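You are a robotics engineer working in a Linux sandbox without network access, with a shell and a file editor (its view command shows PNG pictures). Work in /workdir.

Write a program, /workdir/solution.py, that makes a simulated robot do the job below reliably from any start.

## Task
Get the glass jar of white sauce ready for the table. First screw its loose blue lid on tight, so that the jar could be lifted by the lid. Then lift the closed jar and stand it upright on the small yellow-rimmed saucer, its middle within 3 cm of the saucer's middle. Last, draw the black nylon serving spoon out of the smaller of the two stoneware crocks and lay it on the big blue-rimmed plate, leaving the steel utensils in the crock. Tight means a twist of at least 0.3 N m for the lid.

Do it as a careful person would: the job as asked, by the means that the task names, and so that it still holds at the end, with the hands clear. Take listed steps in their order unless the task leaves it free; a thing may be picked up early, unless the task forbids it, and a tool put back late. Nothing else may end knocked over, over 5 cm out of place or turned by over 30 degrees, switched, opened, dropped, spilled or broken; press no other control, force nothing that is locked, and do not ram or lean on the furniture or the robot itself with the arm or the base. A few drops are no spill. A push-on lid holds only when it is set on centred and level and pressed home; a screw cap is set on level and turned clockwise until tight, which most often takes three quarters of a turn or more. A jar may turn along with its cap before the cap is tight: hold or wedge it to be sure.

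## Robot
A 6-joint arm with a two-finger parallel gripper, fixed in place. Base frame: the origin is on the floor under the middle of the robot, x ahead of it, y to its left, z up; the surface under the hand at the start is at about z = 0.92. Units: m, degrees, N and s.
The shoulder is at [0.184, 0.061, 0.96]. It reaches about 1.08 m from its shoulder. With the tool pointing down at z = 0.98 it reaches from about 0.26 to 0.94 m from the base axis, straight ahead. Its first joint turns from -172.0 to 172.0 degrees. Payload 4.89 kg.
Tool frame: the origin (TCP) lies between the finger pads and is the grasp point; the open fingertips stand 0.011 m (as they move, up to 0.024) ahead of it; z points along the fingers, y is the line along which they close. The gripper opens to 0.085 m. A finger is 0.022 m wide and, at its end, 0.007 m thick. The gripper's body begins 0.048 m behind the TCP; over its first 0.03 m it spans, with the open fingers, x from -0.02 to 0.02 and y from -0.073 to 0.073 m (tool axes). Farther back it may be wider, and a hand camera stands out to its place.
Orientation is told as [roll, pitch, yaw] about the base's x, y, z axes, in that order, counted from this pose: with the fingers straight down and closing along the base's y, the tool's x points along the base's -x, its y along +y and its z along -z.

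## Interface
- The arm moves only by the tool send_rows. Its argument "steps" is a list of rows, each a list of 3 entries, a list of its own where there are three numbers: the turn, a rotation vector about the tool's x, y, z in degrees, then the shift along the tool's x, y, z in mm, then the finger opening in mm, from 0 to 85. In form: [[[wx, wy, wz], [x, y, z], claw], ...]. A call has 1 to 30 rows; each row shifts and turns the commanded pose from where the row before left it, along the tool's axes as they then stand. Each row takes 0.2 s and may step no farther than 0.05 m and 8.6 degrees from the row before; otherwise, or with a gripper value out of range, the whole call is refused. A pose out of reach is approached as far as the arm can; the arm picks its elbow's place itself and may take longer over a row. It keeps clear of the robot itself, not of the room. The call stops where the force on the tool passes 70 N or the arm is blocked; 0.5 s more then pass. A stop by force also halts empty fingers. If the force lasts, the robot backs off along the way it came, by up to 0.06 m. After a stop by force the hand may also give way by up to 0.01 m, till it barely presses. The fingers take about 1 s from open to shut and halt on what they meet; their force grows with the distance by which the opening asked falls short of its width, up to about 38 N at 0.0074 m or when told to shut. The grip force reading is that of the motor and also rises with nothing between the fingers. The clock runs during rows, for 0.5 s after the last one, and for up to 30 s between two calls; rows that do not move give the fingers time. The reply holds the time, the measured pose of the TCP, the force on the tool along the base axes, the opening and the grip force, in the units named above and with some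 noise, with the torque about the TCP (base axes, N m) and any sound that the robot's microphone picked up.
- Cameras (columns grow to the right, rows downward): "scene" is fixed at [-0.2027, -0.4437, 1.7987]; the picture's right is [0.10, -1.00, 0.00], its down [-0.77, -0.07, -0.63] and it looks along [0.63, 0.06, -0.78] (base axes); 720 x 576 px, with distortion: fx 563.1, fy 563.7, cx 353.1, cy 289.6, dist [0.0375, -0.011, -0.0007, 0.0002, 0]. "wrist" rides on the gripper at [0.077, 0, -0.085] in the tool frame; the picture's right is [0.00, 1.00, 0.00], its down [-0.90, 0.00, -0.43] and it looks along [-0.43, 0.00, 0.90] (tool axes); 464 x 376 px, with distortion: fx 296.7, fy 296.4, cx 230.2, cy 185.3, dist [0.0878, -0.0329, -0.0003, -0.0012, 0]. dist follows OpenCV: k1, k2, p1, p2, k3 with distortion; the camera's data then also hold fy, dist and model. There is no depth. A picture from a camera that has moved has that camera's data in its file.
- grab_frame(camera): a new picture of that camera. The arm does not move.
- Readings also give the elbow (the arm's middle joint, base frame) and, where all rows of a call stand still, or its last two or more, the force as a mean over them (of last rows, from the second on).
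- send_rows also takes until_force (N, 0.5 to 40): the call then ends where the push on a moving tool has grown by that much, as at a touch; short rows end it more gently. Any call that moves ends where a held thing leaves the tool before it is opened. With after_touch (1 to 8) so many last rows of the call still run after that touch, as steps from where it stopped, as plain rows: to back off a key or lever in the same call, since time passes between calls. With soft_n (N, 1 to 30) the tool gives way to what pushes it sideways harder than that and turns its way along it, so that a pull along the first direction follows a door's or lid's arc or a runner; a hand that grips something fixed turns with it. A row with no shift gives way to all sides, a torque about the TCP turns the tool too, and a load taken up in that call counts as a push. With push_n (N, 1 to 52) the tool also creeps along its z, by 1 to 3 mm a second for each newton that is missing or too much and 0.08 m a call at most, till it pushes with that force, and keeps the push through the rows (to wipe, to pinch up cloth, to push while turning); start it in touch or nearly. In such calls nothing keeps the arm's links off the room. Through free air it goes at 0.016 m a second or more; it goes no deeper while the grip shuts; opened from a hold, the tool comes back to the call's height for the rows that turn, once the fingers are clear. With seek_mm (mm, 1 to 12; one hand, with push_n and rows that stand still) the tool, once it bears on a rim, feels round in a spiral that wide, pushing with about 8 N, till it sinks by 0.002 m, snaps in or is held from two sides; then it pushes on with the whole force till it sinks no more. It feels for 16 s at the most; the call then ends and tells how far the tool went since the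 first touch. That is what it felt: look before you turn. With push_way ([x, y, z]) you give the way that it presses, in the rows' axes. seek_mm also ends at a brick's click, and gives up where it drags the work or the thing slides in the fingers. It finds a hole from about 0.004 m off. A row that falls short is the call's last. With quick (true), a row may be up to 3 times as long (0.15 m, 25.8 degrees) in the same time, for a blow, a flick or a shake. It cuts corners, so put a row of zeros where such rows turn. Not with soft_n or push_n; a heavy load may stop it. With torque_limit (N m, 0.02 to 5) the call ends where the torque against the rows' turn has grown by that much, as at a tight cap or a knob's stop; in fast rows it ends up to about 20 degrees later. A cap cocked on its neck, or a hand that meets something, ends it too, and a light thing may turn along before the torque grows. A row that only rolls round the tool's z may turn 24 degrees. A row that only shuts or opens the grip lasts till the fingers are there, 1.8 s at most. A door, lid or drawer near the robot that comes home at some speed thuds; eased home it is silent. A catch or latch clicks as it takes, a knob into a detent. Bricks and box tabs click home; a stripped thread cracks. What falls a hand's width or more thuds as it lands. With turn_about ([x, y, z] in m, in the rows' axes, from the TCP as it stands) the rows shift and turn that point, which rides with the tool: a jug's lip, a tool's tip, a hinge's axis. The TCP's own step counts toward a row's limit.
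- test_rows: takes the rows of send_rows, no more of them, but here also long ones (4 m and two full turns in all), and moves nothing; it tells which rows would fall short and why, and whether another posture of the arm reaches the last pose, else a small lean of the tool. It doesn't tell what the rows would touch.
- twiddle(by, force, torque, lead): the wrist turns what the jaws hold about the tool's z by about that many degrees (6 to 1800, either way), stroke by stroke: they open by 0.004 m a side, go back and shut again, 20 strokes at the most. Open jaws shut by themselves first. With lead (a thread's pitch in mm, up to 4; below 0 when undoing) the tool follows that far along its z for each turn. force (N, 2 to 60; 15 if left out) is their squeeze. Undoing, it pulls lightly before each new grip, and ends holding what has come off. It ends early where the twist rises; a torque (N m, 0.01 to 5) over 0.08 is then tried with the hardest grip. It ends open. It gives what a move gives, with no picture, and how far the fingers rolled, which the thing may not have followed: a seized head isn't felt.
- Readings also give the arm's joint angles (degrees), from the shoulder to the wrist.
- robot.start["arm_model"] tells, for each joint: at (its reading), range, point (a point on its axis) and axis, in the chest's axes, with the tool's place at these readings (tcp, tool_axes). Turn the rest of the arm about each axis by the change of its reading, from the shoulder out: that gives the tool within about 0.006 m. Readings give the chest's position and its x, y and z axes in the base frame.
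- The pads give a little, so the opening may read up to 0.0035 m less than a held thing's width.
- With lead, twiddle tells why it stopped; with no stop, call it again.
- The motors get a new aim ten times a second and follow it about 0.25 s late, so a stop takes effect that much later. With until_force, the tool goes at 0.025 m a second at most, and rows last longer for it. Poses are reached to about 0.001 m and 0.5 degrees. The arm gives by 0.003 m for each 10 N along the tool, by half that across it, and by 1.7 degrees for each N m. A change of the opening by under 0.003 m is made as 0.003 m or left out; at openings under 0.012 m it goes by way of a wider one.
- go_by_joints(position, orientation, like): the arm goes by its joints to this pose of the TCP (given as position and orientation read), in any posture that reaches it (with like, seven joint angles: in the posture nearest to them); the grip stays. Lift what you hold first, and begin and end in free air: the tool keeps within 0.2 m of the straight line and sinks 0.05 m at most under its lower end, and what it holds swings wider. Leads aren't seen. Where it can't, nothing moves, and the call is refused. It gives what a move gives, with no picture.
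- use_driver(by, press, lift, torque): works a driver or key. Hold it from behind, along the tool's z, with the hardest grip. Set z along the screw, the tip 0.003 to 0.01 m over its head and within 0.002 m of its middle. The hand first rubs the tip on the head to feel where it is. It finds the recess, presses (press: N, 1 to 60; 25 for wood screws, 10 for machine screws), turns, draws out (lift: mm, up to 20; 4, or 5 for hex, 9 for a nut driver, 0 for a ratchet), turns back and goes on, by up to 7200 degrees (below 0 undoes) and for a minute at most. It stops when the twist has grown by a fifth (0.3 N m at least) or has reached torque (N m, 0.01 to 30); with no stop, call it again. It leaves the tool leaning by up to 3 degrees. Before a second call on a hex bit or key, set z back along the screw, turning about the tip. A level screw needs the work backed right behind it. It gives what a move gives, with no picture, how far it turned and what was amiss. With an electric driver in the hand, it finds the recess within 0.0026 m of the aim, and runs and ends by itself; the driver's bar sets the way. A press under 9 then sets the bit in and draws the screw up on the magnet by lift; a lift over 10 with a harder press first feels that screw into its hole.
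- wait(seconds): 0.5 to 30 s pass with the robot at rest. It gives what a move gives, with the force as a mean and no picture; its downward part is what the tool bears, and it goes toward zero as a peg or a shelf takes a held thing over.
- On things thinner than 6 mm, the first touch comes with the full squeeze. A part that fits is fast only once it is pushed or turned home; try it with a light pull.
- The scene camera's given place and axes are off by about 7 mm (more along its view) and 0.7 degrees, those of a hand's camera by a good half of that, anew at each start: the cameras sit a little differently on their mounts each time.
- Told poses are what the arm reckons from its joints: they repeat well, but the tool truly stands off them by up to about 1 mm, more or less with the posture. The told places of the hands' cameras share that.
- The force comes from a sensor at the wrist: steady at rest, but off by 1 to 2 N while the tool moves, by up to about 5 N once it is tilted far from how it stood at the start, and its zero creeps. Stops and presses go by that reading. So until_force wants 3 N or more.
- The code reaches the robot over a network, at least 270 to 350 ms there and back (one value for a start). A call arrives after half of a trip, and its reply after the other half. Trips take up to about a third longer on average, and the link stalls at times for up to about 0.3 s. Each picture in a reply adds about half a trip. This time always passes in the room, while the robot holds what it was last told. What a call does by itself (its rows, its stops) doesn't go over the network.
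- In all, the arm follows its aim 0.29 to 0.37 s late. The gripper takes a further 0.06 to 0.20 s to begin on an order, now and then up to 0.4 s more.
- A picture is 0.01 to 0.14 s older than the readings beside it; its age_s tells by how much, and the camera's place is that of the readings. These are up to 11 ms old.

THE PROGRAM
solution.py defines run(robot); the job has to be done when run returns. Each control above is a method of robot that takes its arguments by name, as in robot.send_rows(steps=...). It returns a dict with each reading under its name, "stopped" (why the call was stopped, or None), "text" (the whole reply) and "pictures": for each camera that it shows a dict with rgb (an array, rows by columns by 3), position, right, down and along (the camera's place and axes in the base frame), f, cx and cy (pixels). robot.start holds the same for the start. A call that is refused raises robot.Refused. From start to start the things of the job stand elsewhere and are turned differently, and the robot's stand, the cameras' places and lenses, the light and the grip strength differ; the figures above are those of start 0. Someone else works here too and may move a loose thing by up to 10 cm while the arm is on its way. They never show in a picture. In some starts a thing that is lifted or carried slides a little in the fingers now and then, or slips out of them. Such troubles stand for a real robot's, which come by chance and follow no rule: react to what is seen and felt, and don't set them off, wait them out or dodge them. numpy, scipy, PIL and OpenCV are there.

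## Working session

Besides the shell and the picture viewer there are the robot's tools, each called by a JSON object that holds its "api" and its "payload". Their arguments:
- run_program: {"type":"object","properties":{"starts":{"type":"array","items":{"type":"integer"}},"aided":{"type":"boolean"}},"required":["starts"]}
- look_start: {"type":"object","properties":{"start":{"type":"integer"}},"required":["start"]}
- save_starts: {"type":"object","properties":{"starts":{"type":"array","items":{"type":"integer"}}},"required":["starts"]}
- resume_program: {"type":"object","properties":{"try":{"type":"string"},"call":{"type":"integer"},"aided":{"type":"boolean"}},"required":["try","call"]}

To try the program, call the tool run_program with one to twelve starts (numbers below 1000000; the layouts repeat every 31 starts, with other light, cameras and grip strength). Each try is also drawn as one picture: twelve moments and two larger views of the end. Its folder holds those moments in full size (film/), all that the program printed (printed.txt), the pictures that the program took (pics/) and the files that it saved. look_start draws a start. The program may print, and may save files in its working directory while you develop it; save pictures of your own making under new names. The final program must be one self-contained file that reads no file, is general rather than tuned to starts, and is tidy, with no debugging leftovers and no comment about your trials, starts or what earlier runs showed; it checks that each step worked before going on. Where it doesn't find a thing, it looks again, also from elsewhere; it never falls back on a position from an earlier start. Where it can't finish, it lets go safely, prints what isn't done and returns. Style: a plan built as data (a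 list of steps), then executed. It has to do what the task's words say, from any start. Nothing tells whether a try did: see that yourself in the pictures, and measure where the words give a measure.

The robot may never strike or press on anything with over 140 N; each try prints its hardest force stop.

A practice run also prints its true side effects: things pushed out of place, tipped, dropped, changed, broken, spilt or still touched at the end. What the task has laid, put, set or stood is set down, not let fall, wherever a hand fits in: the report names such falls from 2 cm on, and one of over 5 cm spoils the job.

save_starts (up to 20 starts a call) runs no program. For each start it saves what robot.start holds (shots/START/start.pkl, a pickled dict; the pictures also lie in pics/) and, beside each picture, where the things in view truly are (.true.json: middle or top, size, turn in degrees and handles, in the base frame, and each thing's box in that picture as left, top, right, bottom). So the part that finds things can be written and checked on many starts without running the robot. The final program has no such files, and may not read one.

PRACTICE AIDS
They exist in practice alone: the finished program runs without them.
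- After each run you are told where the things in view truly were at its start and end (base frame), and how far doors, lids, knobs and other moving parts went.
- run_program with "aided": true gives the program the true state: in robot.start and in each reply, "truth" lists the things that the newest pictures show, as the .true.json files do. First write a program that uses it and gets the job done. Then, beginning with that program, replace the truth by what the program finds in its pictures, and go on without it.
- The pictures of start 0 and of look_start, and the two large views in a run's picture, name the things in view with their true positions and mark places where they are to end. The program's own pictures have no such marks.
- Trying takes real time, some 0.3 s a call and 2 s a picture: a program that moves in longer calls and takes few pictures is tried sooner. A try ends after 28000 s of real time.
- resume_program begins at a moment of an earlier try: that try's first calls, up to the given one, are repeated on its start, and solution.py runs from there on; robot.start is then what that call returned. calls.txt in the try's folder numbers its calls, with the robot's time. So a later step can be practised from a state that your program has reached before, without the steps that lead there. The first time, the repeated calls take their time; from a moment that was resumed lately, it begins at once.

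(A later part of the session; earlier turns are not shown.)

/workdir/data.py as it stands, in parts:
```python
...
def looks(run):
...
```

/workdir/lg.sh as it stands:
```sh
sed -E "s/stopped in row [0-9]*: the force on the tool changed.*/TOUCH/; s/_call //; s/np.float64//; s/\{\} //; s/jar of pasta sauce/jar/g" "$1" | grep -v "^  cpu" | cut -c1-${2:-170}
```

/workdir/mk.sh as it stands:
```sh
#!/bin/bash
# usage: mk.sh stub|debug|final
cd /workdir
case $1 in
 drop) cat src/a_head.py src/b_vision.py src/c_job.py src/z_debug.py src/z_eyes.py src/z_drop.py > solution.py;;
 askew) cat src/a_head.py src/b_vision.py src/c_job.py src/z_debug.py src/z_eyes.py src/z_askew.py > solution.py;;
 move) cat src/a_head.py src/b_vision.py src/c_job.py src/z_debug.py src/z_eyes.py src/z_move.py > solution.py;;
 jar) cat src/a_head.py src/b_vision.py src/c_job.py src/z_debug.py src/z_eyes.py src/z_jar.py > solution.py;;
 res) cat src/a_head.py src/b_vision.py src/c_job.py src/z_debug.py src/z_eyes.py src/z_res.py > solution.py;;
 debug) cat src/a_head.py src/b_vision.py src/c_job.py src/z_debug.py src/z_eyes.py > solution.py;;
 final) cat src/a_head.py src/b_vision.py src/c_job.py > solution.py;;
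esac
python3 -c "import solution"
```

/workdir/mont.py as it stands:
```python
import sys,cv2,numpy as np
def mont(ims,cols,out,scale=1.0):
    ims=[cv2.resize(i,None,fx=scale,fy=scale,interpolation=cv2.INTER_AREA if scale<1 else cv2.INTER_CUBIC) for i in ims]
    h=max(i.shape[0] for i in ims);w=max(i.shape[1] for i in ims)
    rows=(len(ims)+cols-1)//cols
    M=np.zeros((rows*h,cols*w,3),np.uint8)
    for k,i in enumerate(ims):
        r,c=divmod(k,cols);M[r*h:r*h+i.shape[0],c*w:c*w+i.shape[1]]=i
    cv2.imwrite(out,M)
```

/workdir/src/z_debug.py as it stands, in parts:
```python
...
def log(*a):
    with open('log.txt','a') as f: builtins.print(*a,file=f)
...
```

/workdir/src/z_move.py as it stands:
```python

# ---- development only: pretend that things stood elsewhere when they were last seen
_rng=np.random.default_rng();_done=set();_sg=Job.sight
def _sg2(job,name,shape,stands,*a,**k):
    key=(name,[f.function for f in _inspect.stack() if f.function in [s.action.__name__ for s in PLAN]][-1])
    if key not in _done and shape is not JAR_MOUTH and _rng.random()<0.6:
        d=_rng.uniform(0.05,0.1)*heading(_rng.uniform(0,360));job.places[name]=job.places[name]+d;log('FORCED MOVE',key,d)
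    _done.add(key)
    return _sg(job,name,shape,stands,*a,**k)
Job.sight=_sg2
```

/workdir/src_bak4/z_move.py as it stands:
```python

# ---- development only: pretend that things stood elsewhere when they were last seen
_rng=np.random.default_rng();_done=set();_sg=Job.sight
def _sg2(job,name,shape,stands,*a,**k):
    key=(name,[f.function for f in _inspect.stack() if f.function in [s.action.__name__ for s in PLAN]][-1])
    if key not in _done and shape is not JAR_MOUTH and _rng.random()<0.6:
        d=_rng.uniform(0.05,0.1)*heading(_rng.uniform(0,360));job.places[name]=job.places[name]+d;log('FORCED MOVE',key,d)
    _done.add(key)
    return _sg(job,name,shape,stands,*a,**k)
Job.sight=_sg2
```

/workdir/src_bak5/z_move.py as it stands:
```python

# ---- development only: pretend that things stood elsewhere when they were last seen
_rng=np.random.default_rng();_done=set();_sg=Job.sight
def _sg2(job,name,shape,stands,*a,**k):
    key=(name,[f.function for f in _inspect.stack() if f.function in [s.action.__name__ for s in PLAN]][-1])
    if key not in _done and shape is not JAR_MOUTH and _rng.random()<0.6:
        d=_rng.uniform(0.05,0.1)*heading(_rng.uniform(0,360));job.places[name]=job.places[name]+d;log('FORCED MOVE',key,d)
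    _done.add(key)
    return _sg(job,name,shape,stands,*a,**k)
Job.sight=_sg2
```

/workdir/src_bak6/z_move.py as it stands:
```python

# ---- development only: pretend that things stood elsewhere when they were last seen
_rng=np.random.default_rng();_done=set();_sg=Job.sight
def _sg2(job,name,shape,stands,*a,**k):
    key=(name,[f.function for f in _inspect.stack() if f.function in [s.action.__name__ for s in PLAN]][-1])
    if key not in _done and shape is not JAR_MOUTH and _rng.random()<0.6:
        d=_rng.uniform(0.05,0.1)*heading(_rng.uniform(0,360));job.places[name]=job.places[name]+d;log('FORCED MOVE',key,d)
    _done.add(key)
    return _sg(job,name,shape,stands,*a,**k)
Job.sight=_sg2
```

{"api": "resume_program", "payload": {"try": "064_start503", "call": 172, "aided": true}}

```text
start 503: the program ran to its end; ended at 631 s after 207 calls; force stops 0; side effects: serving spoon was let fall 4 cm into its place; picture: runs/068_start503/film.png
truly, at the start (base frame, m): jar of pasta sauce middle [0.418, -0.441, 0.999], turned 106.0 degrees; saucer middle [0.392, -0.617, 0.929], turned 49.0 degrees; serving spoon middle [0.649, -0.59, 1.077], turned -130.0 degrees; dinner plate middle [0.643, -0.092, 0.932], turned 135.0 degrees; lid middle [0.325, -0.24, 0.927], turned 135.0 degrees
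truly, at the end (base frame, m): jar of pasta sauce middle [0.393, -0.618, 1.006], turned 82.0 degrees; saucer middle [0.392, -0.617, 0.929], turned 49.0 degrees; serving spoon middle [0.634, -0.448, 0.93], turned -34.0 degrees; dinner plate middle [0.643, -0.092, 0.932], turned 135.0 degrees
truly, parts that move: tap spout turns from -45 (shut) to 45 (open) degrees: 0 at the start, 0 to 0 on the way, 0 at the end; hot tap turns from 0 (shut) to 80 (open) degrees: 0 at the start, 0 to 0 on the way, 0 at the end
state: resumed
have the spoon in the hand: the held thing slipped out of the fingers
have the spoon in the hand: could not find the spoon
take hold of the black spoon: the spoon is no longer in the crock
have the spoon in the hand: the fingers did not get hold of the spoon
Not done: have the spoon in the hand; lay the spoon on the plate; check the spoon on the plate.
```

```bash
cd /workdir && ./lg.sh runs/068_start503/log.txt 230 | grep -v "approach option\|look \[\|turner\|mug\|test_rows says" | awk '/lying|onplate|TOUCH|STEP|SETBACK|moved|stopped/{print; n=0; if($0~/TOUCH/) n=-4; next} n<0{print; n++}' | head -60
```

```text
RESUMED ['stopped', 'text', 'time', 'position', 'orientation', 'force', 'mean force', 'ft_torque', 'gripper_width', 'grasp_force', 'joint angles', 'elbow', "joints allow a turn about the tool's z of", 'chest position', 'chest axes
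STEP have the spoon in the hand
      onplate False [0.63, -0.445, 0.936]
      lying 0.27 [ 0.641 -0.457] -33 err 16 1 [0.63, -0.445, 0.936]
      lying 0.35 [ 0.667 -0.477] -36 err 49 -1 [0.63, -0.445, 0.936]
      lying 0.25 [0.672 0.073] -136 err 519 -101 [0.63, -0.445, 0.936]
      lying 0.23 [0.666 0.079] -127 err 525 -93 [0.63, -0.445, 0.936]
      lying 0.25 [ 0.612 -0.43 ] 154 err 24 -171 [0.63, -0.445, 0.936]
      lying 0.35 [ 0.654 -0.466] -36 err 32 -1 [0.63, -0.445, 0.936]
      lying 0.23 [ 0.737 -0.327] -131 err 159 -97 [0.63, -0.445, 0.936]
      lying 0.28 [ 0.743 -0.169] -142 err 298 -107 [0.63, -0.445, 0.936]
      lying 0.25 [ 0.129 -0.482] -138 err 502 -103 [0.63, -0.445, 0.936]
      lying 0.26 [ 0.105 -0.432] 40 err 525 75 [0.63, -0.445, 0.936]
      lying 0.24 [ 0.538 -0.16 ] -46 err 300 -11 [0.63, -0.445, 0.936]
      lying 0.23 [ 0.64  -0.228] 12 err 218 47 [0.63, -0.445, 0.936]
    {'until_force': 4} 19 t 379.1 p [0.5566, -0.3987, 0.9429] F [-0.1, 0.3, 1.4] Tz 0.02 w 0.0364 0.1 j7 -14.9 TOUCH
    1 t 380.2 p [0.5565, -0.3985, 0.946] F [0.2, 0.0, 0.1] Tz 0.02 w 0.0364 0.0 j7 -14.9
    1 t 381.9 p [0.5568, -0.3982, 0.9461] F [1.5, 1.3, 0.8] Tz 0.3 w 0.0196 37.6 j7 -15.4
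    5 t 383.8 p [0.5562, -0.3977, 1.0054] F [-0.1, 0.4, 0.1] Tz 0.01 w 0.0 27.0 j7 -14.9 stopped in row 5: the held thing left the tool; the commanded pose is now the measured one
SETBACK Setback('the held thing slipped out of the fingers')
STEP have the spoon in the hand
     moved serving spoon [0.63, -0.445, 0.936] [0.634, -0.448, 0.93] -34.0 29
      onplate False [0.634, -0.448, 0.93]
      lying 0.31 [ 0.671 -0.477] -33 err 47 0 [0.634, -0.448, 0.93]
      lying 0.25 [ 0.585 -0.421] -28 err 56 6 [0.634, -0.448, 0.93]
      lying 0.26 [0.665 0.067] -136 err 516 -102 [0.634, -0.448, 0.93]
      lying 0.23 [0.667 0.081] -127 err 530 -94 [0.634, -0.448, 0.93]
      lying 0.24 [ 0.406 -0.396] -130 err 234 -96 [0.634, -0.448, 0.93]
      lying 0.26 [ 0.47  -0.264] -130 err 247 -96 [0.634, -0.448, 0.93]
      lying 0.25 [ 0.737 -0.173] -142 err 294 -108 [0.634, -0.448, 0.93]
      lying 0.23 [ 0.709 -0.205] 44 err 254 78 [0.634, -0.448, 0.93]
      lying 0.22 [ 0.157 -0.81 ] -44 err 599 -10 [0.634, -0.448, 0.93]
      lying 0.24 [ 0.301 -0.626] -170 err 377 -136 [0.634, -0.448, 0.93]
      lying 0.32 [ 0.683 -0.493] -37 err 67 -4 [0.634, -0.448, 0.93]
      lying 0.27 [ 0.687 -0.487] -36 err 66 -2 [0.634, -0.448, 0.93]
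SETBACK Setback('could not find the spoon')
STEP take hold of the black spoon
SETBACK Setback('the spoon is no longer in the crock')
STEP have the spoon in the hand
      onplate False [0.634, -0.448, 0.93]
      lying 0.31 [ 0.871 -0.493] -152 err 241 -118 [0.634, -0.448, 0.93]
      lying 0.33 [0.879 0.143] 48 err 640 82 [0.634, -0.448, 0.93]
      lying 0.36 [0.879 0.143] 48 err 640 82 [0.634, -0.448, 0.93]
      lying 0.25 [ 0.738 -0.178] -154 err 289 -120 [0.634, -0.448, 0.93]
      lying 0.26 [ 0.74  -0.172] -142 err 296 -108 [0.634, -0.448, 0.93]
      lying 0.31 [ 0.653 -0.469] -36 err 28 -2 [0.634, -0.448, 0.93]
      lying 0.26 [ 0.765 -0.371] -158 err 152 -124 [0.634, -0.448, 0.93]
      lying 0.26 [ 0.125 -0.42 ] 42 err 509 76 [0.634, -0.448, 0.93]
      lying 0.26 [ 0.123 -0.422] 42 err 511 76 [0.634, -0.448, 0.93]
      lying 0.24 [ 0.49  -0.082] 40 err 394 74 [0.634, -0.448, 0.93]
      lying 0.24 [0.766 0.118] 46 err 582 80 [0.634, -0.448, 0.93]
    {'until_force': 4} 19 t 622.9 p [0.8944, 0.1621, 0.9428] F [0.4, -0.2, 0.8] Tz 0.03 w 0.0364 0.1 j7 133.8 TOUCH
    1 t 624.0 p [0.8942, 0.162, 0.9458] F [0.4, -0.2, 0.4] Tz -0.01 w 0.0364 0.0 j7 133.8
    1 t 625.7 p [0.8942, 0.1621, 0.9457] F [0.3, -0.1, 0.3] Tz 0.0 w 0.0 27.3 j7 133.8
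SETBACK Setback('the fingers did not get hold of the spoon')
```

```bash
cd /workdir && cat src/z_drop.py; cat data.py | head -30; cat rep.py; grep -l "lying" runs/*/log.txt | wc -l; for f in $(grep -l "lying" runs/*/log.txt); do echo $f $(tail -1 $(dirname $f)/printed.txt | cut -c1-50); done
```

```text
# ---- development only: do just the spoon, and open the fingers somewhere on the way
_rng=np.random.default_rng()
_drop=[True]
_send=Arm.send
def _send2(self,poses,**o):
    st=[f.function for f in _inspect.stack()]
    if _drop[0] and self.opening==SHUT and len(poses)>5 and not o and (('draw_spoon' in st and len(poses)>12 and _rng.random()<0.6) or 'lay_spoon_on_plate' in st):
        _drop[0]=False;k=_rng.integers(min(8,len(poses)-1),min(len(poses),28));rows=self._rows(poses[:min(k+3,30)])
        for r in rows[k-2:]: r[2]=30
        self.reading=self.robot.send_rows(steps=rows);self.aim=self.pose;log('FORCED DROP',st[2:4],k,len(poses))
        self.robot.wait(seconds=1.0);raise Setback('forced drop')
    return _send(self,poses,**o)
Arm.send=_send2
def _nojar(job):
    pass
PLAN=[PLAN[0],PLAN[1]]+PLAN[-5:]
import json,glob,os,numpy as np
from geo import loadpic
def looks(run):
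    out=[]
    pics=[(f,np.array(json.load(open(f.replace('.png','.json')))['position'])) for f in sorted(glob.glob(f'runs/{run}/pics/*_wrist.png')) if not os.path.basename(f).startswith('000')]
    L=[json.loads(l) for l in open(f'runs/{run}/looks.jsonl')]
    assert len(L)==len(pics),(run,len(L),len(pics))
    for l,(f,p) in zip(L,pics):
        assert np.linalg.norm(p-l['pos'])<1e-3
        l['file']=f;l['run']=run;out.append(l)
    return out
RUNS=[os.path.basename(os.path.dirname(f)) for f in sorted(glob.glob('runs/01[56]*/looks.jsonl'))]
import sys,re,glob
for d in sorted(glob.glob('runs/%s_*'%sys.argv[1]),key=lambda d:int(d.split('start')[1])):
    t=open(d+'/log.txt').read();o=[]
    o.append('find '+'/'.join(m for m in re.findall(r'find_thing \w+ ([\d.]+)',t))+' cr '+re.search(r'crocks (\[.*?\])',t).group(1))
    o.append('hold '+' '.join(re.sub(r'\s+',' ',m) for m in re.findall(r'hold [\d.]+ (\[.*?\])',t)))
    s=t[t.find('STEP set the lid'):]
    o.append('touch '+' '.join(re.findall(r"until_force': 4\}.*?p \[.*?, .*?, (.*?)\]",s))+(' SEEK%d'%s.count('seek_mm') if 'seek_mm' in s else ''))
    tz=re.findall(r"push_n': 46\} 3 .*?Tz (\S+)",t);o.append('nudges %d %s'%(len(tz),tz[-3:]))
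    o.append('spoon w '+' '.join(re.findall(r' w (0.00\d+) 3\d',t[t.find('STEP take hold'):])[:1]))
    print(d[5:],' | '.join(o))
    for l in t.split('\n'):
        if 'SETBACK' in l or ' None' in l: print('      ',l.strip()[:150])
35
runs/025_start43/log.txt Not done: have the spoon in the hand; lay the spoo
runs/025_start44/log.txt Not done: have the spoon in the hand; lay the spoo
runs/025_start46/log.txt Done: the closed jar stands on the saucer and the
runs/025_start47/log.txt Done: the closed jar stands on the saucer and the
runs/025_start48/log.txt Done: the closed jar stands on the saucer and the
runs/026_start43/log.txt Done: the closed jar stands on the saucer and the
runs/026_start45/log.txt Not done: have the spoon in the hand; lay the spoo
runs/026_start49/log.txt Not done: take hold of the black spoon; draw the s
runs/026_start50/log.txt Done: the closed jar stands on the saucer and the
runs/026_start62/log.txt Done: the closed jar stands on the saucer and the
runs/026_start63/log.txt Done: the closed jar stands on the saucer and the
runs/027_start31/log.txt Done: the closed jar stands on the saucer and the
runs/027_start32/log.txt Done: the closed jar stands on the saucer and the
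runs/027_start35/log.txt Done: the closed jar stands on the saucer and the
runs/027_start40/log.txt Done: the closed jar stands on the saucer and the
runs/027_start64/log.txt Done: the closed jar stands on the saucer and the
runs/027_start65/log.txt Done: the closed jar stands on the saucer and the
runs/027_start66/log.txt Done: the closed jar stands on the saucer and the
runs/027_start67/log.txt Done: the closed jar stands on the saucer and the
runs/027_start68/log.txt Done: the closed jar stands on the saucer and the
runs/027_start69/log.txt Done: the closed jar stands on the saucer and the
runs/027_start70/log.txt Done: the closed jar stands on the saucer and the
runs/027_start71/log.txt Done: the closed jar stands on the saucer and the
runs/041_start27/log.txt Not done: have the spoon in the hand; lay the spoo
runs/042_start27/log.txt Done: the closed jar stands on the saucer and the
runs/043_start176/log.txt Not done: have the spoon in the hand; lay the spoo
runs/043_start180/log.txt Done: the closed jar stands on the saucer and the
runs/043_start181/log.txt Done: the closed jar stands on the saucer and the
runs/043_start184/log.txt Not done: lay the spoon on the plate; check the sp
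runs/044_start199/log.txt Done: the closed jar stands on the saucer and the
runs/044_start206/log.txt Done: the closed jar stands on the saucer and the
runs/044_start213/log.txt Not done: have the spoon in the hand; lay the spoo
runs/044_start215/log.txt Done: the closed jar stands on the saucer and the
runs/066_start503/log.txt Not done: have the spoon in the hand; lay the spoo
runs/068_start503/log.txt Not done: have the spoon in the hand; lay the spoo
```

```bash
cd /workdir && ./mk.sh drop
```

```text
(no output)
```

{"api": "run_program", "payload": {"starts": [220,221,222,223,224,225,226,227,228,229,230,231], "aided": true}}

```text
start 220: the program ran to its end; ended at 199 s after 111 calls; force stops 0; side effects: none; picture: runs/069_start220/film.png
truly, at the start (base frame, m): jar of pasta sauce middle [0.333, -0.466, 0.999], turned -122.0 degrees; saucer middle [0.132, -0.674, 0.929], turned 73.0 degrees; serving spoon middle [0.614, -0.626, 1.077], turned -130.0 degrees; dinner plate middle [0.518, -0.199, 0.932], turned 51.0 degrees
truly, at the end (base frame, m): jar of pasta sauce middle [0.333, -0.466, 0.999], turned -123.0 degrees; saucer middle [0.132, -0.674, 0.929], turned 73.0 degrees; serving spoon middle [0.534, -0.171, 0.948], turned -124.0 degrees; dinner plate middle [0.518, -0.199, 0.932], turned 51.0 degrees; slotted turner middle [0.602, -0.575, 1.073], turned 114.0 degrees; lid middle [0.225, -0.341, 0.927], turned 135.0 degrees; slotted turner middle [0.741, -0.508, 1.092], turned -151.0 degrees; spatula middle [0.785, -0.449, 1.069], turned 29.0 degrees; serving spoon middle [0.646, -0.582, 1.064], turned 1.0 degrees; big stoneware crock middle [0.769, -0.479, 1.023], turned 135.0 degrees; small stoneware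 crock middle [0.624, -0.596, 1.016], turned 135.0 degrees
truly, parts that move: sink-side top drawer slides from 0 (shut) to 420 (open) mm: 0 at the start, 0 to 0 on the way, 0 at the end; blind cord pull turns from -1 (shut) to 40 (open) degrees: 0 at the start, 0 to 0 on the way, 0 at the end
lay the spoon on the plate: forced drop
Done: the closed jar stands on the saucer and the black spoon lies on the plate.

start 221: the program ran to its end; ended at 194 s after 163 calls; force stops 0; side effects: none; picture: runs/069_start221/film.png
truly, at the start (base frame, m): jar of pasta sauce middle [0.371, -0.627, 0.999], turned -21.0 degrees; saucer middle [0.258, -0.781, 0.929], turned -124.0 degrees; serving spoon middle [0.685, -0.696, 1.077], turned -130.0 degrees; dinner plate middle [0.506, -0.397, 0.932], turned 62.0 degrees; lid middle [0.155, -0.552, 0.927], turned 135.0 degrees
truly, at the end (base frame, m): jar of pasta sauce middle [0.371, -0.627, 0.999], turned -21.0 degrees; saucer middle [0.258, -0.781, 0.929], turned -124.0 degrees; serving spoon middle [0.492, -0.368, 0.948], turned -58.0 degrees; dinner plate middle [0.506, -0.397, 0.932], turned 62.0 degrees; slotted turner middle [0.671, -0.646, 1.073], turned 116.0 degrees; serving spoon middle [0.718, -0.655, 1.064], turned -1.0 degrees; slotted turner middle [0.809, -0.573, 1.09], turned -154.0 degrees; small stoneware crock middle [0.695, -0.667, 1.016], turned 134.0 degrees; spatula middle [0.855, -0.519, 1.069], turned 29.0 degrees; big stoneware crock middle [0.84, -0.55, 1.023], turned 135.0 degrees; poppy mug middle [0.719, -0.697, 1.473], turned -135.0 degrees; poppy mug middle [0.824, -0.591, 1.473], turned -133.0 degrees
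truly, parts that move: blind cord pull turns from -1 (shut) to 40 (open) degrees: 0 at the start, 0 to 0 on the way, 0 at the end
draw the spoon out of the crock: forced drop
Done: the closed jar stands on the saucer and the black spoon lies on the plate.

start 222: the program ran to its end; ended at 172 s after 99 calls; force stops 0; side effects: none; picture: runs/069_start222/film.png
truly, at the start (base frame, m): jar of pasta sauce middle [0.485, -0.597, 0.999], turned 127.0 degrees; saucer middle [0.236, -0.683, 0.929], turned 176.0 degrees; serving spoon middle [0.685, -0.696, 1.077], turned -130.0 degrees; dinner plate middle [0.591, -0.27, 0.932], turned -164.0 degrees; lid middle [0.257, -0.45, 0.927], turned 135.0 degrees
truly, at the end (base frame, m): jar of pasta sauce middle [0.485, -0.597, 0.999], turned 127.0 degrees; saucer middle [0.236, -0.683, 0.929], turned 176.0 degrees; serving spoon middle [0.562, -0.266, 0.948], turned -8.0 degrees; dinner plate middle [0.591, -0.27, 0.932], turned -164.0 degrees; lid middle [0.257, -0.45, 0.927], turned 135.0 degrees; slotted turner middle [0.671, -0.646, 1.073], turned 116.0 degrees; spatula middle [0.855, -0.519, 1.07], turned 29.0 degrees; slotted turner middle [0.812, -0.579, 1.092], turned -152.0 degrees; serving spoon middle [0.716, -0.652, 1.064], turned 2.0 degrees
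truly, parts that move: sink-side top drawer slides from 0 (shut) to 420 (open) mm: 0 at the start, 0 to 0 on the way, 0 at the end; blind cord pull turns from -1 (shut) to 40 (open) degrees: 0 at the start, 0 to 0 on the way, 0 at the end
lay the spoon on the plate: forced drop
Done: the closed jar stands on the saucer and the black spoon lies on the plate.

start 223: the program ran to its end; ended at 256 s after 153 calls; force stops 0; side effects: none; picture: runs/069_start223/film.png
truly, at the start (base frame, m): jar of pasta sauce middle [0.453, -0.373, 0.999], turned -92.0 degrees; saucer middle [0.185, -0.516, 0.929], turned -62.0 degrees; serving spoon middle [0.685, -0.626, 1.077], turned -130.0 degrees; dinner plate middle [0.544, -0.137, 0.932], turned 133.0 degrees; lid middle [0.277, -0.359, 0.927], turned 135.0 degrees; slotted turner middle [0.671, -0.576, 1.073], turned 117.0 degrees; serving spoon middle [0.718, -0.585, 1.064], turned -1.0 degrees; small stoneware crock middle [0.694, -0.595, 1.016], turned 135.0 degrees; slotted turner middle [0.814, -0.512, 1.092], turned -149.0 degrees; poppy mug middle [0.719, -0.626, 1.473], turned -135.0 degrees
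truly, at the end (base frame, m): jar of pasta sauce middle [0.453, -0.373, 0.999], turned -92.0 degrees; saucer middle [0.185, -0.516, 0.929], turned -62.0 degrees; serving spoon middle [0.517, -0.131, 0.948], turned -16.0 degrees; dinner plate middle [0.545, -0.137, 0.932], turned 133.0 degrees; spatula middle [0.855, -0.449, 1.069], turned 29.0 degrees; slotted turner middle [0.811, -0.505, 1.091], turned -152.0 degrees; slotted turner middle [0.671, -0.575, 1.073], turned 116.0 degrees; big stoneware crock middle [0.84, -0.48, 1.023], turned 135.0 degrees; lid middle [0.277, -0.359, 0.927], turned 135.0 degrees
truly, parts that move: sink-side top drawer slides from 0 (shut) to 420 (open) mm: 0 at the start, 0 to 0 on the way, 0 at the end
lay the spoon on the plate: forced drop
have the spoon in the hand: the held thing slipped out of the fingers
lay the spoon on the plate: the held thing slipped out of the fingers
have the spoon in the hand: the held thing slipped out of the fingers
Done: the closed jar stands on the saucer and the black spoon lies on the plate.

start 224: the program ran to its end; ended at 166 s after 103 calls; force stops 0; side effects: none; picture: runs/069_start224/film.png
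truly, at the start (base frame, m): jar of pasta sauce middle [0.418, -0.441, 0.999], turned 106.0 degrees; saucer middle [0.392, -0.617, 0.929], turned 49.0 degrees; serving spoon middle [0.649, -0.59, 1.077], turned -130.0 degrees; dinner plate middle [0.643, -0.092, 0.932], turned 135.0 degrees; lid middle [0.325, -0.24, 0.927], turned 135.0 degrees; slotted turner middle [0.635, -0.541, 1.073], turned 117.0 degrees
truly, at the end (base frame, m): jar of pasta sauce middle [0.418, -0.441, 0.999], turned 106.0 degrees; saucer middle [0.392, -0.617, 0.929], turned 49.0 degrees; serving spoon middle [0.615, -0.087, 0.948], turned -9.0 degrees; dinner plate middle [0.643, -0.092, 0.932], turned 135.0 degrees; spatula middle [0.82, -0.413, 1.069], turned 29.0 degrees; slotted turner middle [0.777, -0.474, 1.092], turned -151.0 degrees; big stoneware crock middle [0.805, -0.444, 1.023], turned 135.0 degrees; slotted turner middle [0.635, -0.54, 1.073], turned 116.0 degrees
truly, parts that move: sink-side top drawer slides from 0 (shut) to 420 (open) mm: 0 at the start, 0 to 0 on the way, 0 at the end
lay the spoon on the plate: forced drop
Done: the closed jar stands on the saucer and the black spoon lies on the plate.

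start 225: the program ran to its end; ended at 499 s after 299 calls; force stops 0; side effects: nylon spoon was dropped, not set down; serving spoon was let fall 24 cm into its place; picture: runs/069_start225/film.png
truly, at the start (base frame, m): jar of pasta sauce middle [0.317, -0.489, 0.999], turned 5.0 degrees; saucer middle [0.048, -0.564, 0.929], turned -95.0 degrees; serving spoon middle [0.614, -0.626, 1.077], turned -130.0 degrees; dinner plate middle [0.576, -0.16, 0.932], turned 135.0 degrees; lid middle [0.257, -0.308, 0.927], turned 135.0 degrees; slotted turner middle [0.6, -0.576, 1.073], turned 117.0 degrees
truly, at the end (base frame, m): jar of pasta sauce middle [0.317, -0.489, 0.999], turned 5.0 degrees; saucer middle [0.048, -0.564, 0.929], turned -95.0 degrees; serving spoon middle [0.615, -0.483, 0.928], turned -40.0 degrees; dinner plate middle [0.576, -0.16, 0.932], turned 135.0 degrees; slotted turner middle [0.601, -0.576, 1.074], turned 115.0 degrees; slotted turner middle [0.74, -0.504, 1.09], turned -152.0 degrees; serving spoon middle [0.647, -0.585, 1.063], turned -2.0 degrees; spatula middle [0.785, -0.449, 1.069], turned 29.0 degrees; small stoneware crock middle [0.624, -0.595, 1.016], turned 135.0 degrees; poppy mug middle [0.649, -0.626, 1.473], turned -135.0 degrees; poppy mug middle [0.753, -0.52, 1.473], turned -133.0 degrees; big stoneware crock middle [0.769, -0.479, 1.023], turned 135.0 degrees; coral pattern mug middle [0.864, -0.411, 1.473], turned -134.0 degrees; copper hook middle [0.752, -0.519, 1.567], turned 135.0 degrees; lid middle [0.257, -0.308, 0.927], turned 135.0 degrees
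truly, parts that move: blind cord pull turns from -1 (shut) to 40 (open) degrees: 0 at the start, 0 to 0 on the way, 0 at the end
lay the spoon on the plate: forced drop
have the spoon in the hand: the fingers did not get hold of the spoon
have the spoon in the hand: could not find the spoon
take hold of the black spoon: the spoon is no longer in the crock
have the spoon in the hand: the fingers did not get hold of the spoon
have the spoon in the hand: could not find the spoon
Not done: take hold of the black spoon; draw the spoon out of the crock; have the spoon in the hand; lay the spoon on the plate; check the spoon on the plate.

start 226: the program ran to its end; ended at 417 s after 244 calls; force stops 0; side effects: nylon spoon was dropped, not set down; serving spoon was let fall 11 cm into its place; picture: runs/069_start226/film.png
truly, at the start (base frame, m): jar of pasta sauce middle [0.508, -0.392, 0.999], turned 2.0 degrees; saucer middle [0.095, -0.531, 0.929], turned -87.0 degrees; serving spoon middle [0.649, -0.661, 1.077], turned -130.0 degrees; dinner plate middle [0.61, -0.197, 0.932], turned 135.0 degrees
truly, at the end (base frame, m): jar of pasta sauce middle [0.508, -0.392, 0.999], turned 2.0 degrees; saucer middle [0.095, -0.531, 0.929], turned -87.0 degrees; serving spoon middle [0.579, -0.658, 1.137], turned -166.0 degrees; dinner plate middle [0.61, -0.197, 0.932], turned 135.0 degrees; blind cord pull middle [0.509, -0.884, 1.462], turned to 0.0 degrees (shut -1.0, open 40.0); poppy mug middle [0.684, -0.662, 1.473], turned -135.0 degrees; slotted turner middle [0.636, -0.611, 1.073], turned 116.0 degrees; serving spoon middle [0.682, -0.618, 1.064], turned 0.0 degrees; small stoneware crock middle [0.659, -0.631, 1.016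], turned 135.0 degrees; poppy mug middle [0.789, -0.556, 1.473], turned -133.0 degrees
truly, parts that move: sink-side top drawer slides from 0 (shut) to 420 (open) mm: 0 at the start, 0 to 0 on the way, 0 at the end; blind cord pull turns from -1 (shut) to 40 (open) degrees: 0 at the start, 0 to 0 on the way, 0 at the end
draw the spoon out of the crock: forced drop
take hold of the black spoon: the spoon is no longer in the crock
have the spoon in the hand: could not find the spoon
take hold of the black spoon: the spoon is no longer in the crock
have the spoon in the hand: could not find the spoon
take hold of the black spoon: the spoon is no longer in the crock
have the spoon in the hand: could not find the spoon
take hold of the black spoon: the spoon is no longer in the crock
Not done: have the spoon in the hand; lay the spoon on the plate; check the spoon on the plate.

start 227: the program ran to its end; ended at 171 s after 101 calls; force stops 0; side effects: steel turner was pushed out of place; picture: runs/069_start227/film.png
truly, at the start (base frame, m): jar of pasta sauce middle [0.444, -0.573, 0.999], turned -122.0 degrees; saucer middle [0.236, -0.703, 0.929], turned 17.0 degrees; serving spoon middle [0.72, -0.661, 1.077], turned -130.0 degrees; dinner plate middle [0.529, -0.371, 0.932], turned 39.0 degrees
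truly, at the end (base frame, m): jar of pasta sauce middle [0.444, -0.573, 0.999], turned -122.0 degrees; saucer middle [0.236, -0.703, 0.929], turned 17.0 degrees; serving spoon middle [0.515, -0.343, 0.947], turned -54.0 degrees; dinner plate middle [0.529, -0.371, 0.932], turned 39.0 degrees; slotted turner middle [0.708, -0.609, 1.078], turned 105.0 degrees; serving spoon middle [0.754, -0.621, 1.063], turned -3.0 degrees; slotted turner middle [0.844, -0.537, 1.09], turned -154.0 degrees; small stoneware crock middle [0.73, -0.631, 1.016], turned 135.0 degrees; spatula middle [0.891, -0.484, 1.069], turned 29.0 degrees; big stoneware crock middle [0.875, -0.515, 1.023], turned 135.0 degrees; lid middle [0.285, -0.469, 0.927], turned 135.0 degrees; poppy mug middle [0.755, -0.662, 1.473], turned -135.0 degrees
truly, parts that move: sink-side top drawer slides from 0 (shut) to 420 (open) mm: 0 at the start, 0 to 0 on the way, 0 at the end; blind cord pull turns from -1 (shut) to 40 (open) degrees: 0 at the start, 0 to 0 on the way, 0 at the end
draw the spoon out of the crock: forced drop
Done: the closed jar stands on the saucer and the black spoon lies on the plate.

start 228: the program ran to its end; ended at 589 s after 361 calls; force stops 0; side effects: none; picture: runs/069_start228/film.png
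truly, at the start (base frame, m): jar of pasta sauce middle [0.487, -0.45, 0.999], turned 6.0 degrees; saucer middle [0.366, -0.717, 0.929], turned 9.0 degrees; serving spoon middle [0.685, -0.626, 1.077], turned -130.0 degrees; dinner plate middle [0.573, -0.185, 0.932], turned -39.0 degrees; lid middle [0.255, -0.382, 0.927], turned 135.0 degrees; slotted turner middle [0.671, -0.576, 1.073], turned 117.0 degrees
truly, at the end (base frame, m): jar of pasta sauce middle [0.487, -0.45, 0.999], turned 6.0 degrees; saucer middle [0.366, -0.717, 0.929], turned 9.0 degrees; serving spoon middle [0.544, -0.175, 0.95], turned 161.0 degrees; dinner plate middle [0.574, -0.185, 0.932], turned -39.0 degrees; lid middle [0.255, -0.382, 0.927], turned 135.0 degrees
truly, parts that move: blind cord pull turns from -1 (shut) to 40 (open) degrees: 0 at the start, 0 to 0 on the way, 0 at the end; sink-side top drawer slides from 0 (shut) to 420 (open) mm: 0 at the start, 0 to 0 on the way, 0 at the end
lay the spoon on the plate: forced drop
check the spoon on the plate: the spoon does not lie on the plate
have the spoon in the hand: the fingers did not get hold of the spoon
have the spoon in the hand: the fingers did not get hold of the spoon
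have the spoon in the hand: the fingers did not get hold of the spoon
have the spoon in the hand: the fingers did not get hold of the spoon
Not done: have the spoon in the hand; lay the spoon on the plate; check the spoon on the plate.

start 229: the program ran to its end; ended at 181 s after 103 calls; force stops 0; side effects: none; picture: runs/069_start229/film.png
truly, at the start (base frame, m): jar of pasta sauce middle [0.293, -0.381, 0.999], turned -48.0 degrees; saucer middle [0.185, -0.697, 0.929], turned -56.0 degrees; serving spoon middle [0.649, -0.661, 1.077], turned -130.0 degrees; dinner plate middle [0.537, -0.257, 0.932], turned -87.0 degrees
truly, at the end (base frame, m): jar of pasta sauce middle [0.293, -0.381, 0.999], turned -48.0 degrees; saucer middle [0.185, -0.697, 0.929], turned -56.0 degrees; serving spoon middle [0.574, -0.278, 0.948], turned 152.0 degrees; dinner plate middle [0.537, -0.257, 0.932], turned -87.0 degrees; slotted turner middle [0.635, -0.611, 1.074], turned 111.0 degrees; lid middle [0.243, -0.498, 0.927], turned 135.0 degrees; slotted turner middle [0.776, -0.54, 1.09], turned -152.0 degrees; spatula middle [0.82, -0.484, 1.069], turned 29.0 degrees
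truly, parts that move: sink-side top drawer slides from 0 (shut) to 420 (open) mm: 0 at the start, 0 to 0 on the way, 0 at the end
draw the spoon out of the crock: forced drop
Done: the closed jar stands on the saucer and the black spoon lies on the plate.

start 230: the program ran to its end; ended at 165 s after 85 calls; force stops 0; side effects: none; picture: runs/069_start230/film.png
truly, at the start (base frame, m): jar of pasta sauce middle [0.462, -0.537, 0.999], turned 6.0 degrees; saucer middle [0.313, -0.619, 0.929], turned -43.0 degrees; serving spoon middle [0.685, -0.626, 1.077], turned -130.0 degrees; dinner plate middle [0.631, -0.255, 0.932], turned 44.0 degrees; lid middle [0.265, -0.371, 0.927], turned 135.0 degrees
truly, at the end (base frame, m): jar of pasta sauce middle [0.462, -0.537, 0.999], turned 6.0 degrees; saucer middle [0.313, -0.619, 0.929], turned -43.0 degrees; serving spoon middle [0.602, -0.251, 0.948], turned -9.0 degrees; dinner plate middle [0.631, -0.255, 0.932], turned 44.0 degrees; spatula middle [0.855, -0.449, 1.07], turned 29.0 degrees; slotted turner middle [0.811, -0.504, 1.09], turned -152.0 degrees; big stoneware crock middle [0.84, -0.479, 1.023], turned 135.0 degrees; slotted turner middle [0.671, -0.576, 1.073], turned 115.0 degrees; serving spoon middle [0.718, -0.585, 1.064], turned -2.0 degrees; small stoneware crock middle [0.695, -0.596, 1.016], turned 135.0 degrees; poppy mug middle [0.824, -0.52, 1.473], turned -133.0 degrees
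truly, parts that move: sink-side top drawer slides from 0 (shut) to 420 (open) mm: 0 at the start, 0 to 0 on the way, 0 at the end
draw the spoon out of the crock: forced drop
Done: the closed jar stands on the saucer and the black spoon lies on the plate.

start 231: the program ran to its end; ended at 173 s after 125 calls; force stops 0; side effects: none; picture: runs/069_start231/film.png
truly, at the start (base frame, m): jar of pasta sauce middle [0.383, -0.59, 0.999], turned 59.0 degrees; saucer middle [0.056, -0.633, 0.929], turned 130.0 degrees; serving spoon middle [0.649, -0.661, 1.077], turned -130.0 degrees; dinner plate middle [0.524, -0.284, 0.932], turned 13.0 degrees
truly, at the end (base frame, m): jar of pasta sauce middle [0.383, -0.59, 0.999], turned 59.0 degrees; saucer middle [0.056, -0.633, 0.929], turned 130.0 degrees; serving spoon middle [0.487, -0.259, 0.948], turned -36.0 degrees; dinner plate middle [0.524, -0.284, 0.932], turned 13.0 degrees; slotted turner middle [0.633, -0.61, 1.075], turned 111.0 degrees; slotted turner middle [0.773, -0.536, 1.09], turned -155.0 degrees; spatula middle [0.82, -0.484, 1.069], turned 29.0 degrees; serving spoon middle [0.681, -0.617, 1.064], turned 1.0 degrees; big stoneware crock middle [0.805, -0.515, 1.023], turned 135.0 degrees; small stoneware crock middle [0.659, -0.631, 1.016], turned 135.0 degrees
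truly, parts that move: sink-side top drawer slides from 0 (shut) to 420 (open) mm: 0 at the start, 0 to 0 on the way, 0 at the end; blind cord pull turns from -1 (shut) to 40 (open) degrees: 0 at the start, 0 to 0 on the way, 0 at the end
draw the spoon out of the crock: forced drop
Done: the closed jar stands on the saucer and the black spoon lies on the plate.
```

```bash
cd /workdir && cat > sp.sh <<'EOF'
./lg.sh runs/$1/log.txt ${2:-200} | awk '/FORCED|slipped/{f=1} f' | grep -v "approach option\|look \[\|turner\|mug\|test_rows says\|spatula" | awk '/lying|onplate|TOUCH|STEP|SETBACK|moved|stopped|FORCED|  spoon 0/{print; n=0; if($0~/TOUCH/) n=-3; next} n<0{print; n++}'
EOF
chmod +x sp.sh; ./sp.sh 069_start228 | head -40; echo; ./sp.sh 069_start223 | head -50
```

```text
FORCED DROP ['approach', '_ap2'] 16 51
SETBACK Setback('forced drop')
STEP have the spoon in the hand
     moved serving spoon [0.685, -0.626, 1.077] [0.643, -0.294, 0.947] 154.0 86
      onplate True [ 0.644 -0.295] -25 err 2 -179 [0.643, -0.294, 0.947]
    {'until_force': 4} 19 t 165.6 p [0.6932, -0.3189, 0.9431] F [0.1, 0.1, 0.5] Tz 0.0 w 0.0363 0.0 j7 -12.2 TOUCH
    1 t 166.7 p [0.6933, -0.3188, 0.946] F [-0.1, -0.3, 0.2] Tz 0.01 w 0.0363 0.1 j7 -12.2
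    1 t 168.4 p [0.6933, -0.3189, 0.9459] F [0.3, -0.1, 0.5] Tz -0.01 w 0.0087 36.5 j7 -12.2
    4 t 170.1 p [0.6932, -0.3187, 1.0061] F [0.2, 0.0, -0.8] Tz -0.01 w 0.0087 36.6 j7 -12.2
STEP lay the spoon on the plate
     moved serving spoon [0.643, -0.294, 0.947] [0.547, -0.175, 1.067] 160.0 90
    {'until_force': 3} 30 t 181.9 p [0.6044, -0.1958, 0.9622] F [-0.4, 0.2, 0.7] Tz 0.01 w 0.0087 36.5 j7 -13.6 TOUCH
    1 t 183.2 p [0.6043, -0.1957, 0.9622] F [0.0, 0.0, -0.4] Tz 0.0 w 0.0136 0.1 j7 -13.6
    1 t 184.8 p [0.6043, -0.1957, 0.9622] F [0.2, 0.1, -0.2] Tz -0.01 w 0.0217 0.0 j7 -13.6
    1 t 186.2 p [0.6043, -0.1957, 0.9622] F [0.0, -0.1, -0.1] Tz 0.0 w 0.0316 0.0 j7 -13.6
STEP check the spoon on the plate
     moved serving spoon [0.547, -0.175, 1.067] [0.544, -0.175, 0.95] 161.0 90
      onplate False [0.544, -0.175, 0.95]
SETBACK Setback('the spoon does not lie on the plate')
STEP have the spoon in the hand
      onplate False [0.544, -0.175, 0.95]
      lying 0.28 [ 0.656 -0.281] 50 err 154 -111 [0.544, -0.175, 0.95]
      lying 0.30 [ 0.648 -0.289] 44 err 155 -117 [0.544, -0.175, 0.95]
      lying 0.27 [ 0.628 -0.306] -172 err 155 27 [0.544, -0.175, 0.95]
      lying 0.26 [ 0.652 -0.288] 50 err 156 -111 [0.544, -0.175, 0.95]
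      lying 0.26 [ 0.667 -0.278] -156 err 160 43 [0.544, -0.175, 0.95]
      lying 0.26 [ 0.683 -0.262] -142 err 164 57 [0.544, -0.175, 0.95]
     moved copper hook [0.717, -0.625, 1.567] [0.823, -0.519, 1.567] 135.0 0
      lying 0.29 [ 0.649 -0.291] 50 err 156 -111 [0.544, -0.175, 0.95]
      lying 0.26 [ 0.609 -0.309] 28 err 149 -133 [0.544, -0.175, 0.95]
      lying 0.31 [ 0.165 -0.48 ] 44 err 487 -117 [0.544, -0.175, 0.95]
      lying 0.44 [ 0.163 -0.478] 46 err 487 -115 [0.544, -0.175, 0.95]
    {'until_force': 4} 19 t 275.7 p [0.1799, -0.4603, 0.9429] F [-0.3, 0.4, 0.9] Tz 0.0 w 0.036 0.0 j7 42.1 TOUCH
    1 t 276.8 p [0.1797, -0.4605, 0.9464] F [0.0, 0.2, -0.3] Tz -0.03 w 0.036 0.1 j7 42.1
    1 t 278.5 p [0.1797, -0.4604, 0.9463] F [-0.2, 0.0, -0.2] Tz -0.03 w 0.0 29.3 j7 42.1
SETBACK Setback('the fingers did not get hold of the spoon')
STEP have the spoon in the hand
      onplate False [0.544, -0.175, 0.95]
      lying 0.25 [ 0.444 -0.163] -82 err 101 117 [0.544, -0.175, 0.95]
      lying 0.26 [ 0.172 -0.467] 44 err 473 -117 [0.544, -0.175, 0.95]

FORCED DROP ['approach', '_ap2'] 16 33
SETBACK Setback('forced drop')
STEP have the spoon in the hand
     moved serving spoon [0.685, -0.626, 1.077] [0.596, -0.375, 0.924] -47.0 0
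      onplate False [0.596, -0.375, 0.924]
      lying 0.62 [ 0.597 -0.375] -48 err 1 -1 [0.596, -0.375, 0.924]
      lying 0.62 [ 0.595 -0.373] -48 err 2 -1 [0.596, -0.375, 0.924]
    {'until_force': 4} 19 t 129.7 p [0.6126, -0.3913, 0.9423] F [0.0, -0.2, 1.2] Tz 0.0 w 0.0365 0.1 j7 0.9 TOUCH
    1 t 130.8 p [0.6124, -0.3909, 0.9454] F [-0.7, 0.1, 0.4] Tz -0.03 w 0.0365 0.1 j7 0.9
    1 t 132.5 p [0.6125, -0.391, 0.9453] F [-0.4, 0.4, 0.4] Tz -0.01 w 0.01 31.9 j7 0.9
    5 t 134.2 p [0.6128, -0.3909, 0.9985] F [-0.7, 0.2, 0.1] Tz 0.0 w 0.0 22.8 j7 0.9 stopped in row 5: the held thing left the tool; the commanded pose is now the measured one
SETBACK Setback('the held thing slipped out of the fingers')
STEP have the spoon in the hand
      onplate False [0.595, -0.377, 0.924]
      lying 0.56 [ 0.595 -0.375] -48 err 2 1 [0.595, -0.377, 0.924]
      lying 0.65 [ 0.595 -0.375] -48 err 2 1 [0.595, -0.377, 0.924]
    {'until_force': 4} 19 t 167.2 p [0.612, -0.3944, 0.9423] F [-0.3, 0.2, 1.4] Tz 0.0 w 0.0359 0.2 j7 1.2 TOUCH
    1 t 168.3 p [0.6118, -0.3945, 0.9453] F [-0.3, 0.1, 0.1] Tz -0.01 w 0.0359 0.0 j7 1.2
    1 t 169.9 p [0.6119, -0.3945, 0.9452] F [-0.4, 0.2, 0.5] Tz -0.01 w 0.01 31.8 j7 1.2
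    5 t 171.8 p [0.6118, -0.3942, 1.0053] F [-0.8, -0.1, -0.7] Tz -0.02 w 0.01 31.3 j7 1.2
STEP lay the spoon on the plate
    18 t 177.9 p [0.5926, -0.2625, 1.0431] F [-0.2, 0.3, 0.5] Tz 0.01 w 0.0 26.0 j7 -6.2 stopped in row 9: the held thing left the tool; the commanded pose is now the measured one
SETBACK Setback('the held thing slipped out of the fingers')
STEP have the spoon in the hand
     moved serving spoon [0.595, -0.377, 0.924] [0.584, -0.272, 0.942] -40.0 8
      onplate True [ 0.585 -0.27 ] -38 err 2 2 [0.584, -0.272, 0.942]
    {'until_force': 4} 19 t 198.0 p [0.6286, -0.3042, 0.9422] F [-0.4, 0.2, 0.5] Tz -0.01 w 0.0359 0.0 j7 -1.8 TOUCH
    1 t 199.1 p [0.6287, -0.3042, 0.9453] F [-0.4, 0.1, 0.0] Tz 0.0 w 0.0359 0.0 j7 -1.8
    1 t 200.7 p [0.6287, -0.3042, 0.9453] F [-0.6, 0.4, 0.2] Tz 0.0 w 0.01 31.8 j7 -1.8
    5 t 202.8 p [0.6283, -0.3038, 1.0059] F [-0.3, 0.4, 0.0] Tz -0.01 w 0.0 26.4 j7 -1.8 stopped in row 5: the held thing left the tool; the commanded pose is now the measured one
SETBACK Setback('the held thing slipped out of the fingers')
STEP have the spoon in the hand
     moved serving spoon [0.584, -0.272, 0.942] [0.588, -0.272, 0.942] -46.0 7
      onplate True [ 0.59 -0.27] -44 err 2 1 [0.588, -0.272, 0.942]
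    {'until_force': 4} 19 t 223.0 p [0.6071, -0.2882, 0.9423] F [-0.8, 0.1, 1.3] Tz -0.01 w 0.0359 0.1 j7 4.4 TOUCH
    1 t 224.1 p [0.607, -0.2883, 0.9454] F [-0.6, 0.2, 0.1] Tz 0.0 w 0.0359 0.1 j7 4.4
    1 t 225.8 p [0.6071, -0.2884, 0.9453] F [-0.5, 0.3, 0.4] Tz 0.01 w 0.0097 31.7 j7 4.4
    5 t 227.6 p [0.6071, -0.2884, 1.0053] F [-0.6, 0.1, -0.6] Tz 0.0 w 0.0097 31.4 j7 4.4
STEP lay the spoon on the plate
     moved serving spoon [0.588, -0.272, 0.942] [0.519, -0.13, 1.062] -16.0 5
    {'until_force': 3} 30 t 241.1 p [0.5407, -0.1373, 0.9585] F [-1.5, 0.2, -0.2] Tz 0.0 w 0.0097 31.8 j7 -16.3 TOUCH
    1 t 243.0 p [0.5407, -0.1372, 0.9588] F [-1.3, 0.5, -0.1] Tz 0.0 w 0.0135 0.0 j7 -16.2
    1 t 244.3 p [0.5407, -0.1372, 0.9588] F [-1.3, 0.7, 0.1] Tz -0.01 w 0.0216 0.1 j7 -16.2
    1 t 245.6 p [0.5407, -0.1372, 0.9588] F [-1.2, 0.5, 0.1] Tz -0.01 w 0.0316 0.1 j7 -16.2
STEP check the spoon on the plate
     moved serving spoon [0.519, -0.13, 1.062] [0.517, -0.131, 0.948] -16.0 0
      onplate True [ 0.517 -0.129] -15 err 2 1 [0.517, -0.131, 0.948]
```

```bash
cd /workdir && python3 - <<'EOF'
import cv2,numpy as np
from mont import mont
from data import looks
ims=[]
def add(l):
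    im=cv2.imread(l['file']);im=(255*(im/255.)**0.7).astype(np.uint8);cv2.putText(im,l['run'][9:]+' '+l['file'].split('/')[-1][:3]+' '+l['stack'][1],(5,20),0,0.55,(0,0,255),2);ims.append(im)
L=[l for l in looks('069_start228') if 'look_on_plate' in l['stack']]
for l in L[1:3]: add(l)
L=[l for l in looks('069_start225') if 'look_on_counter' in l['stack']]
for l in L[:2]: add(l)
L=[l for l in looks('069_start226') if 'look_into_crock' in l['stack']]
for l in L[3:5]: add(l)
mont(ims,3,'/tmp/m.png')
EOF
```

```text
(no output)
```

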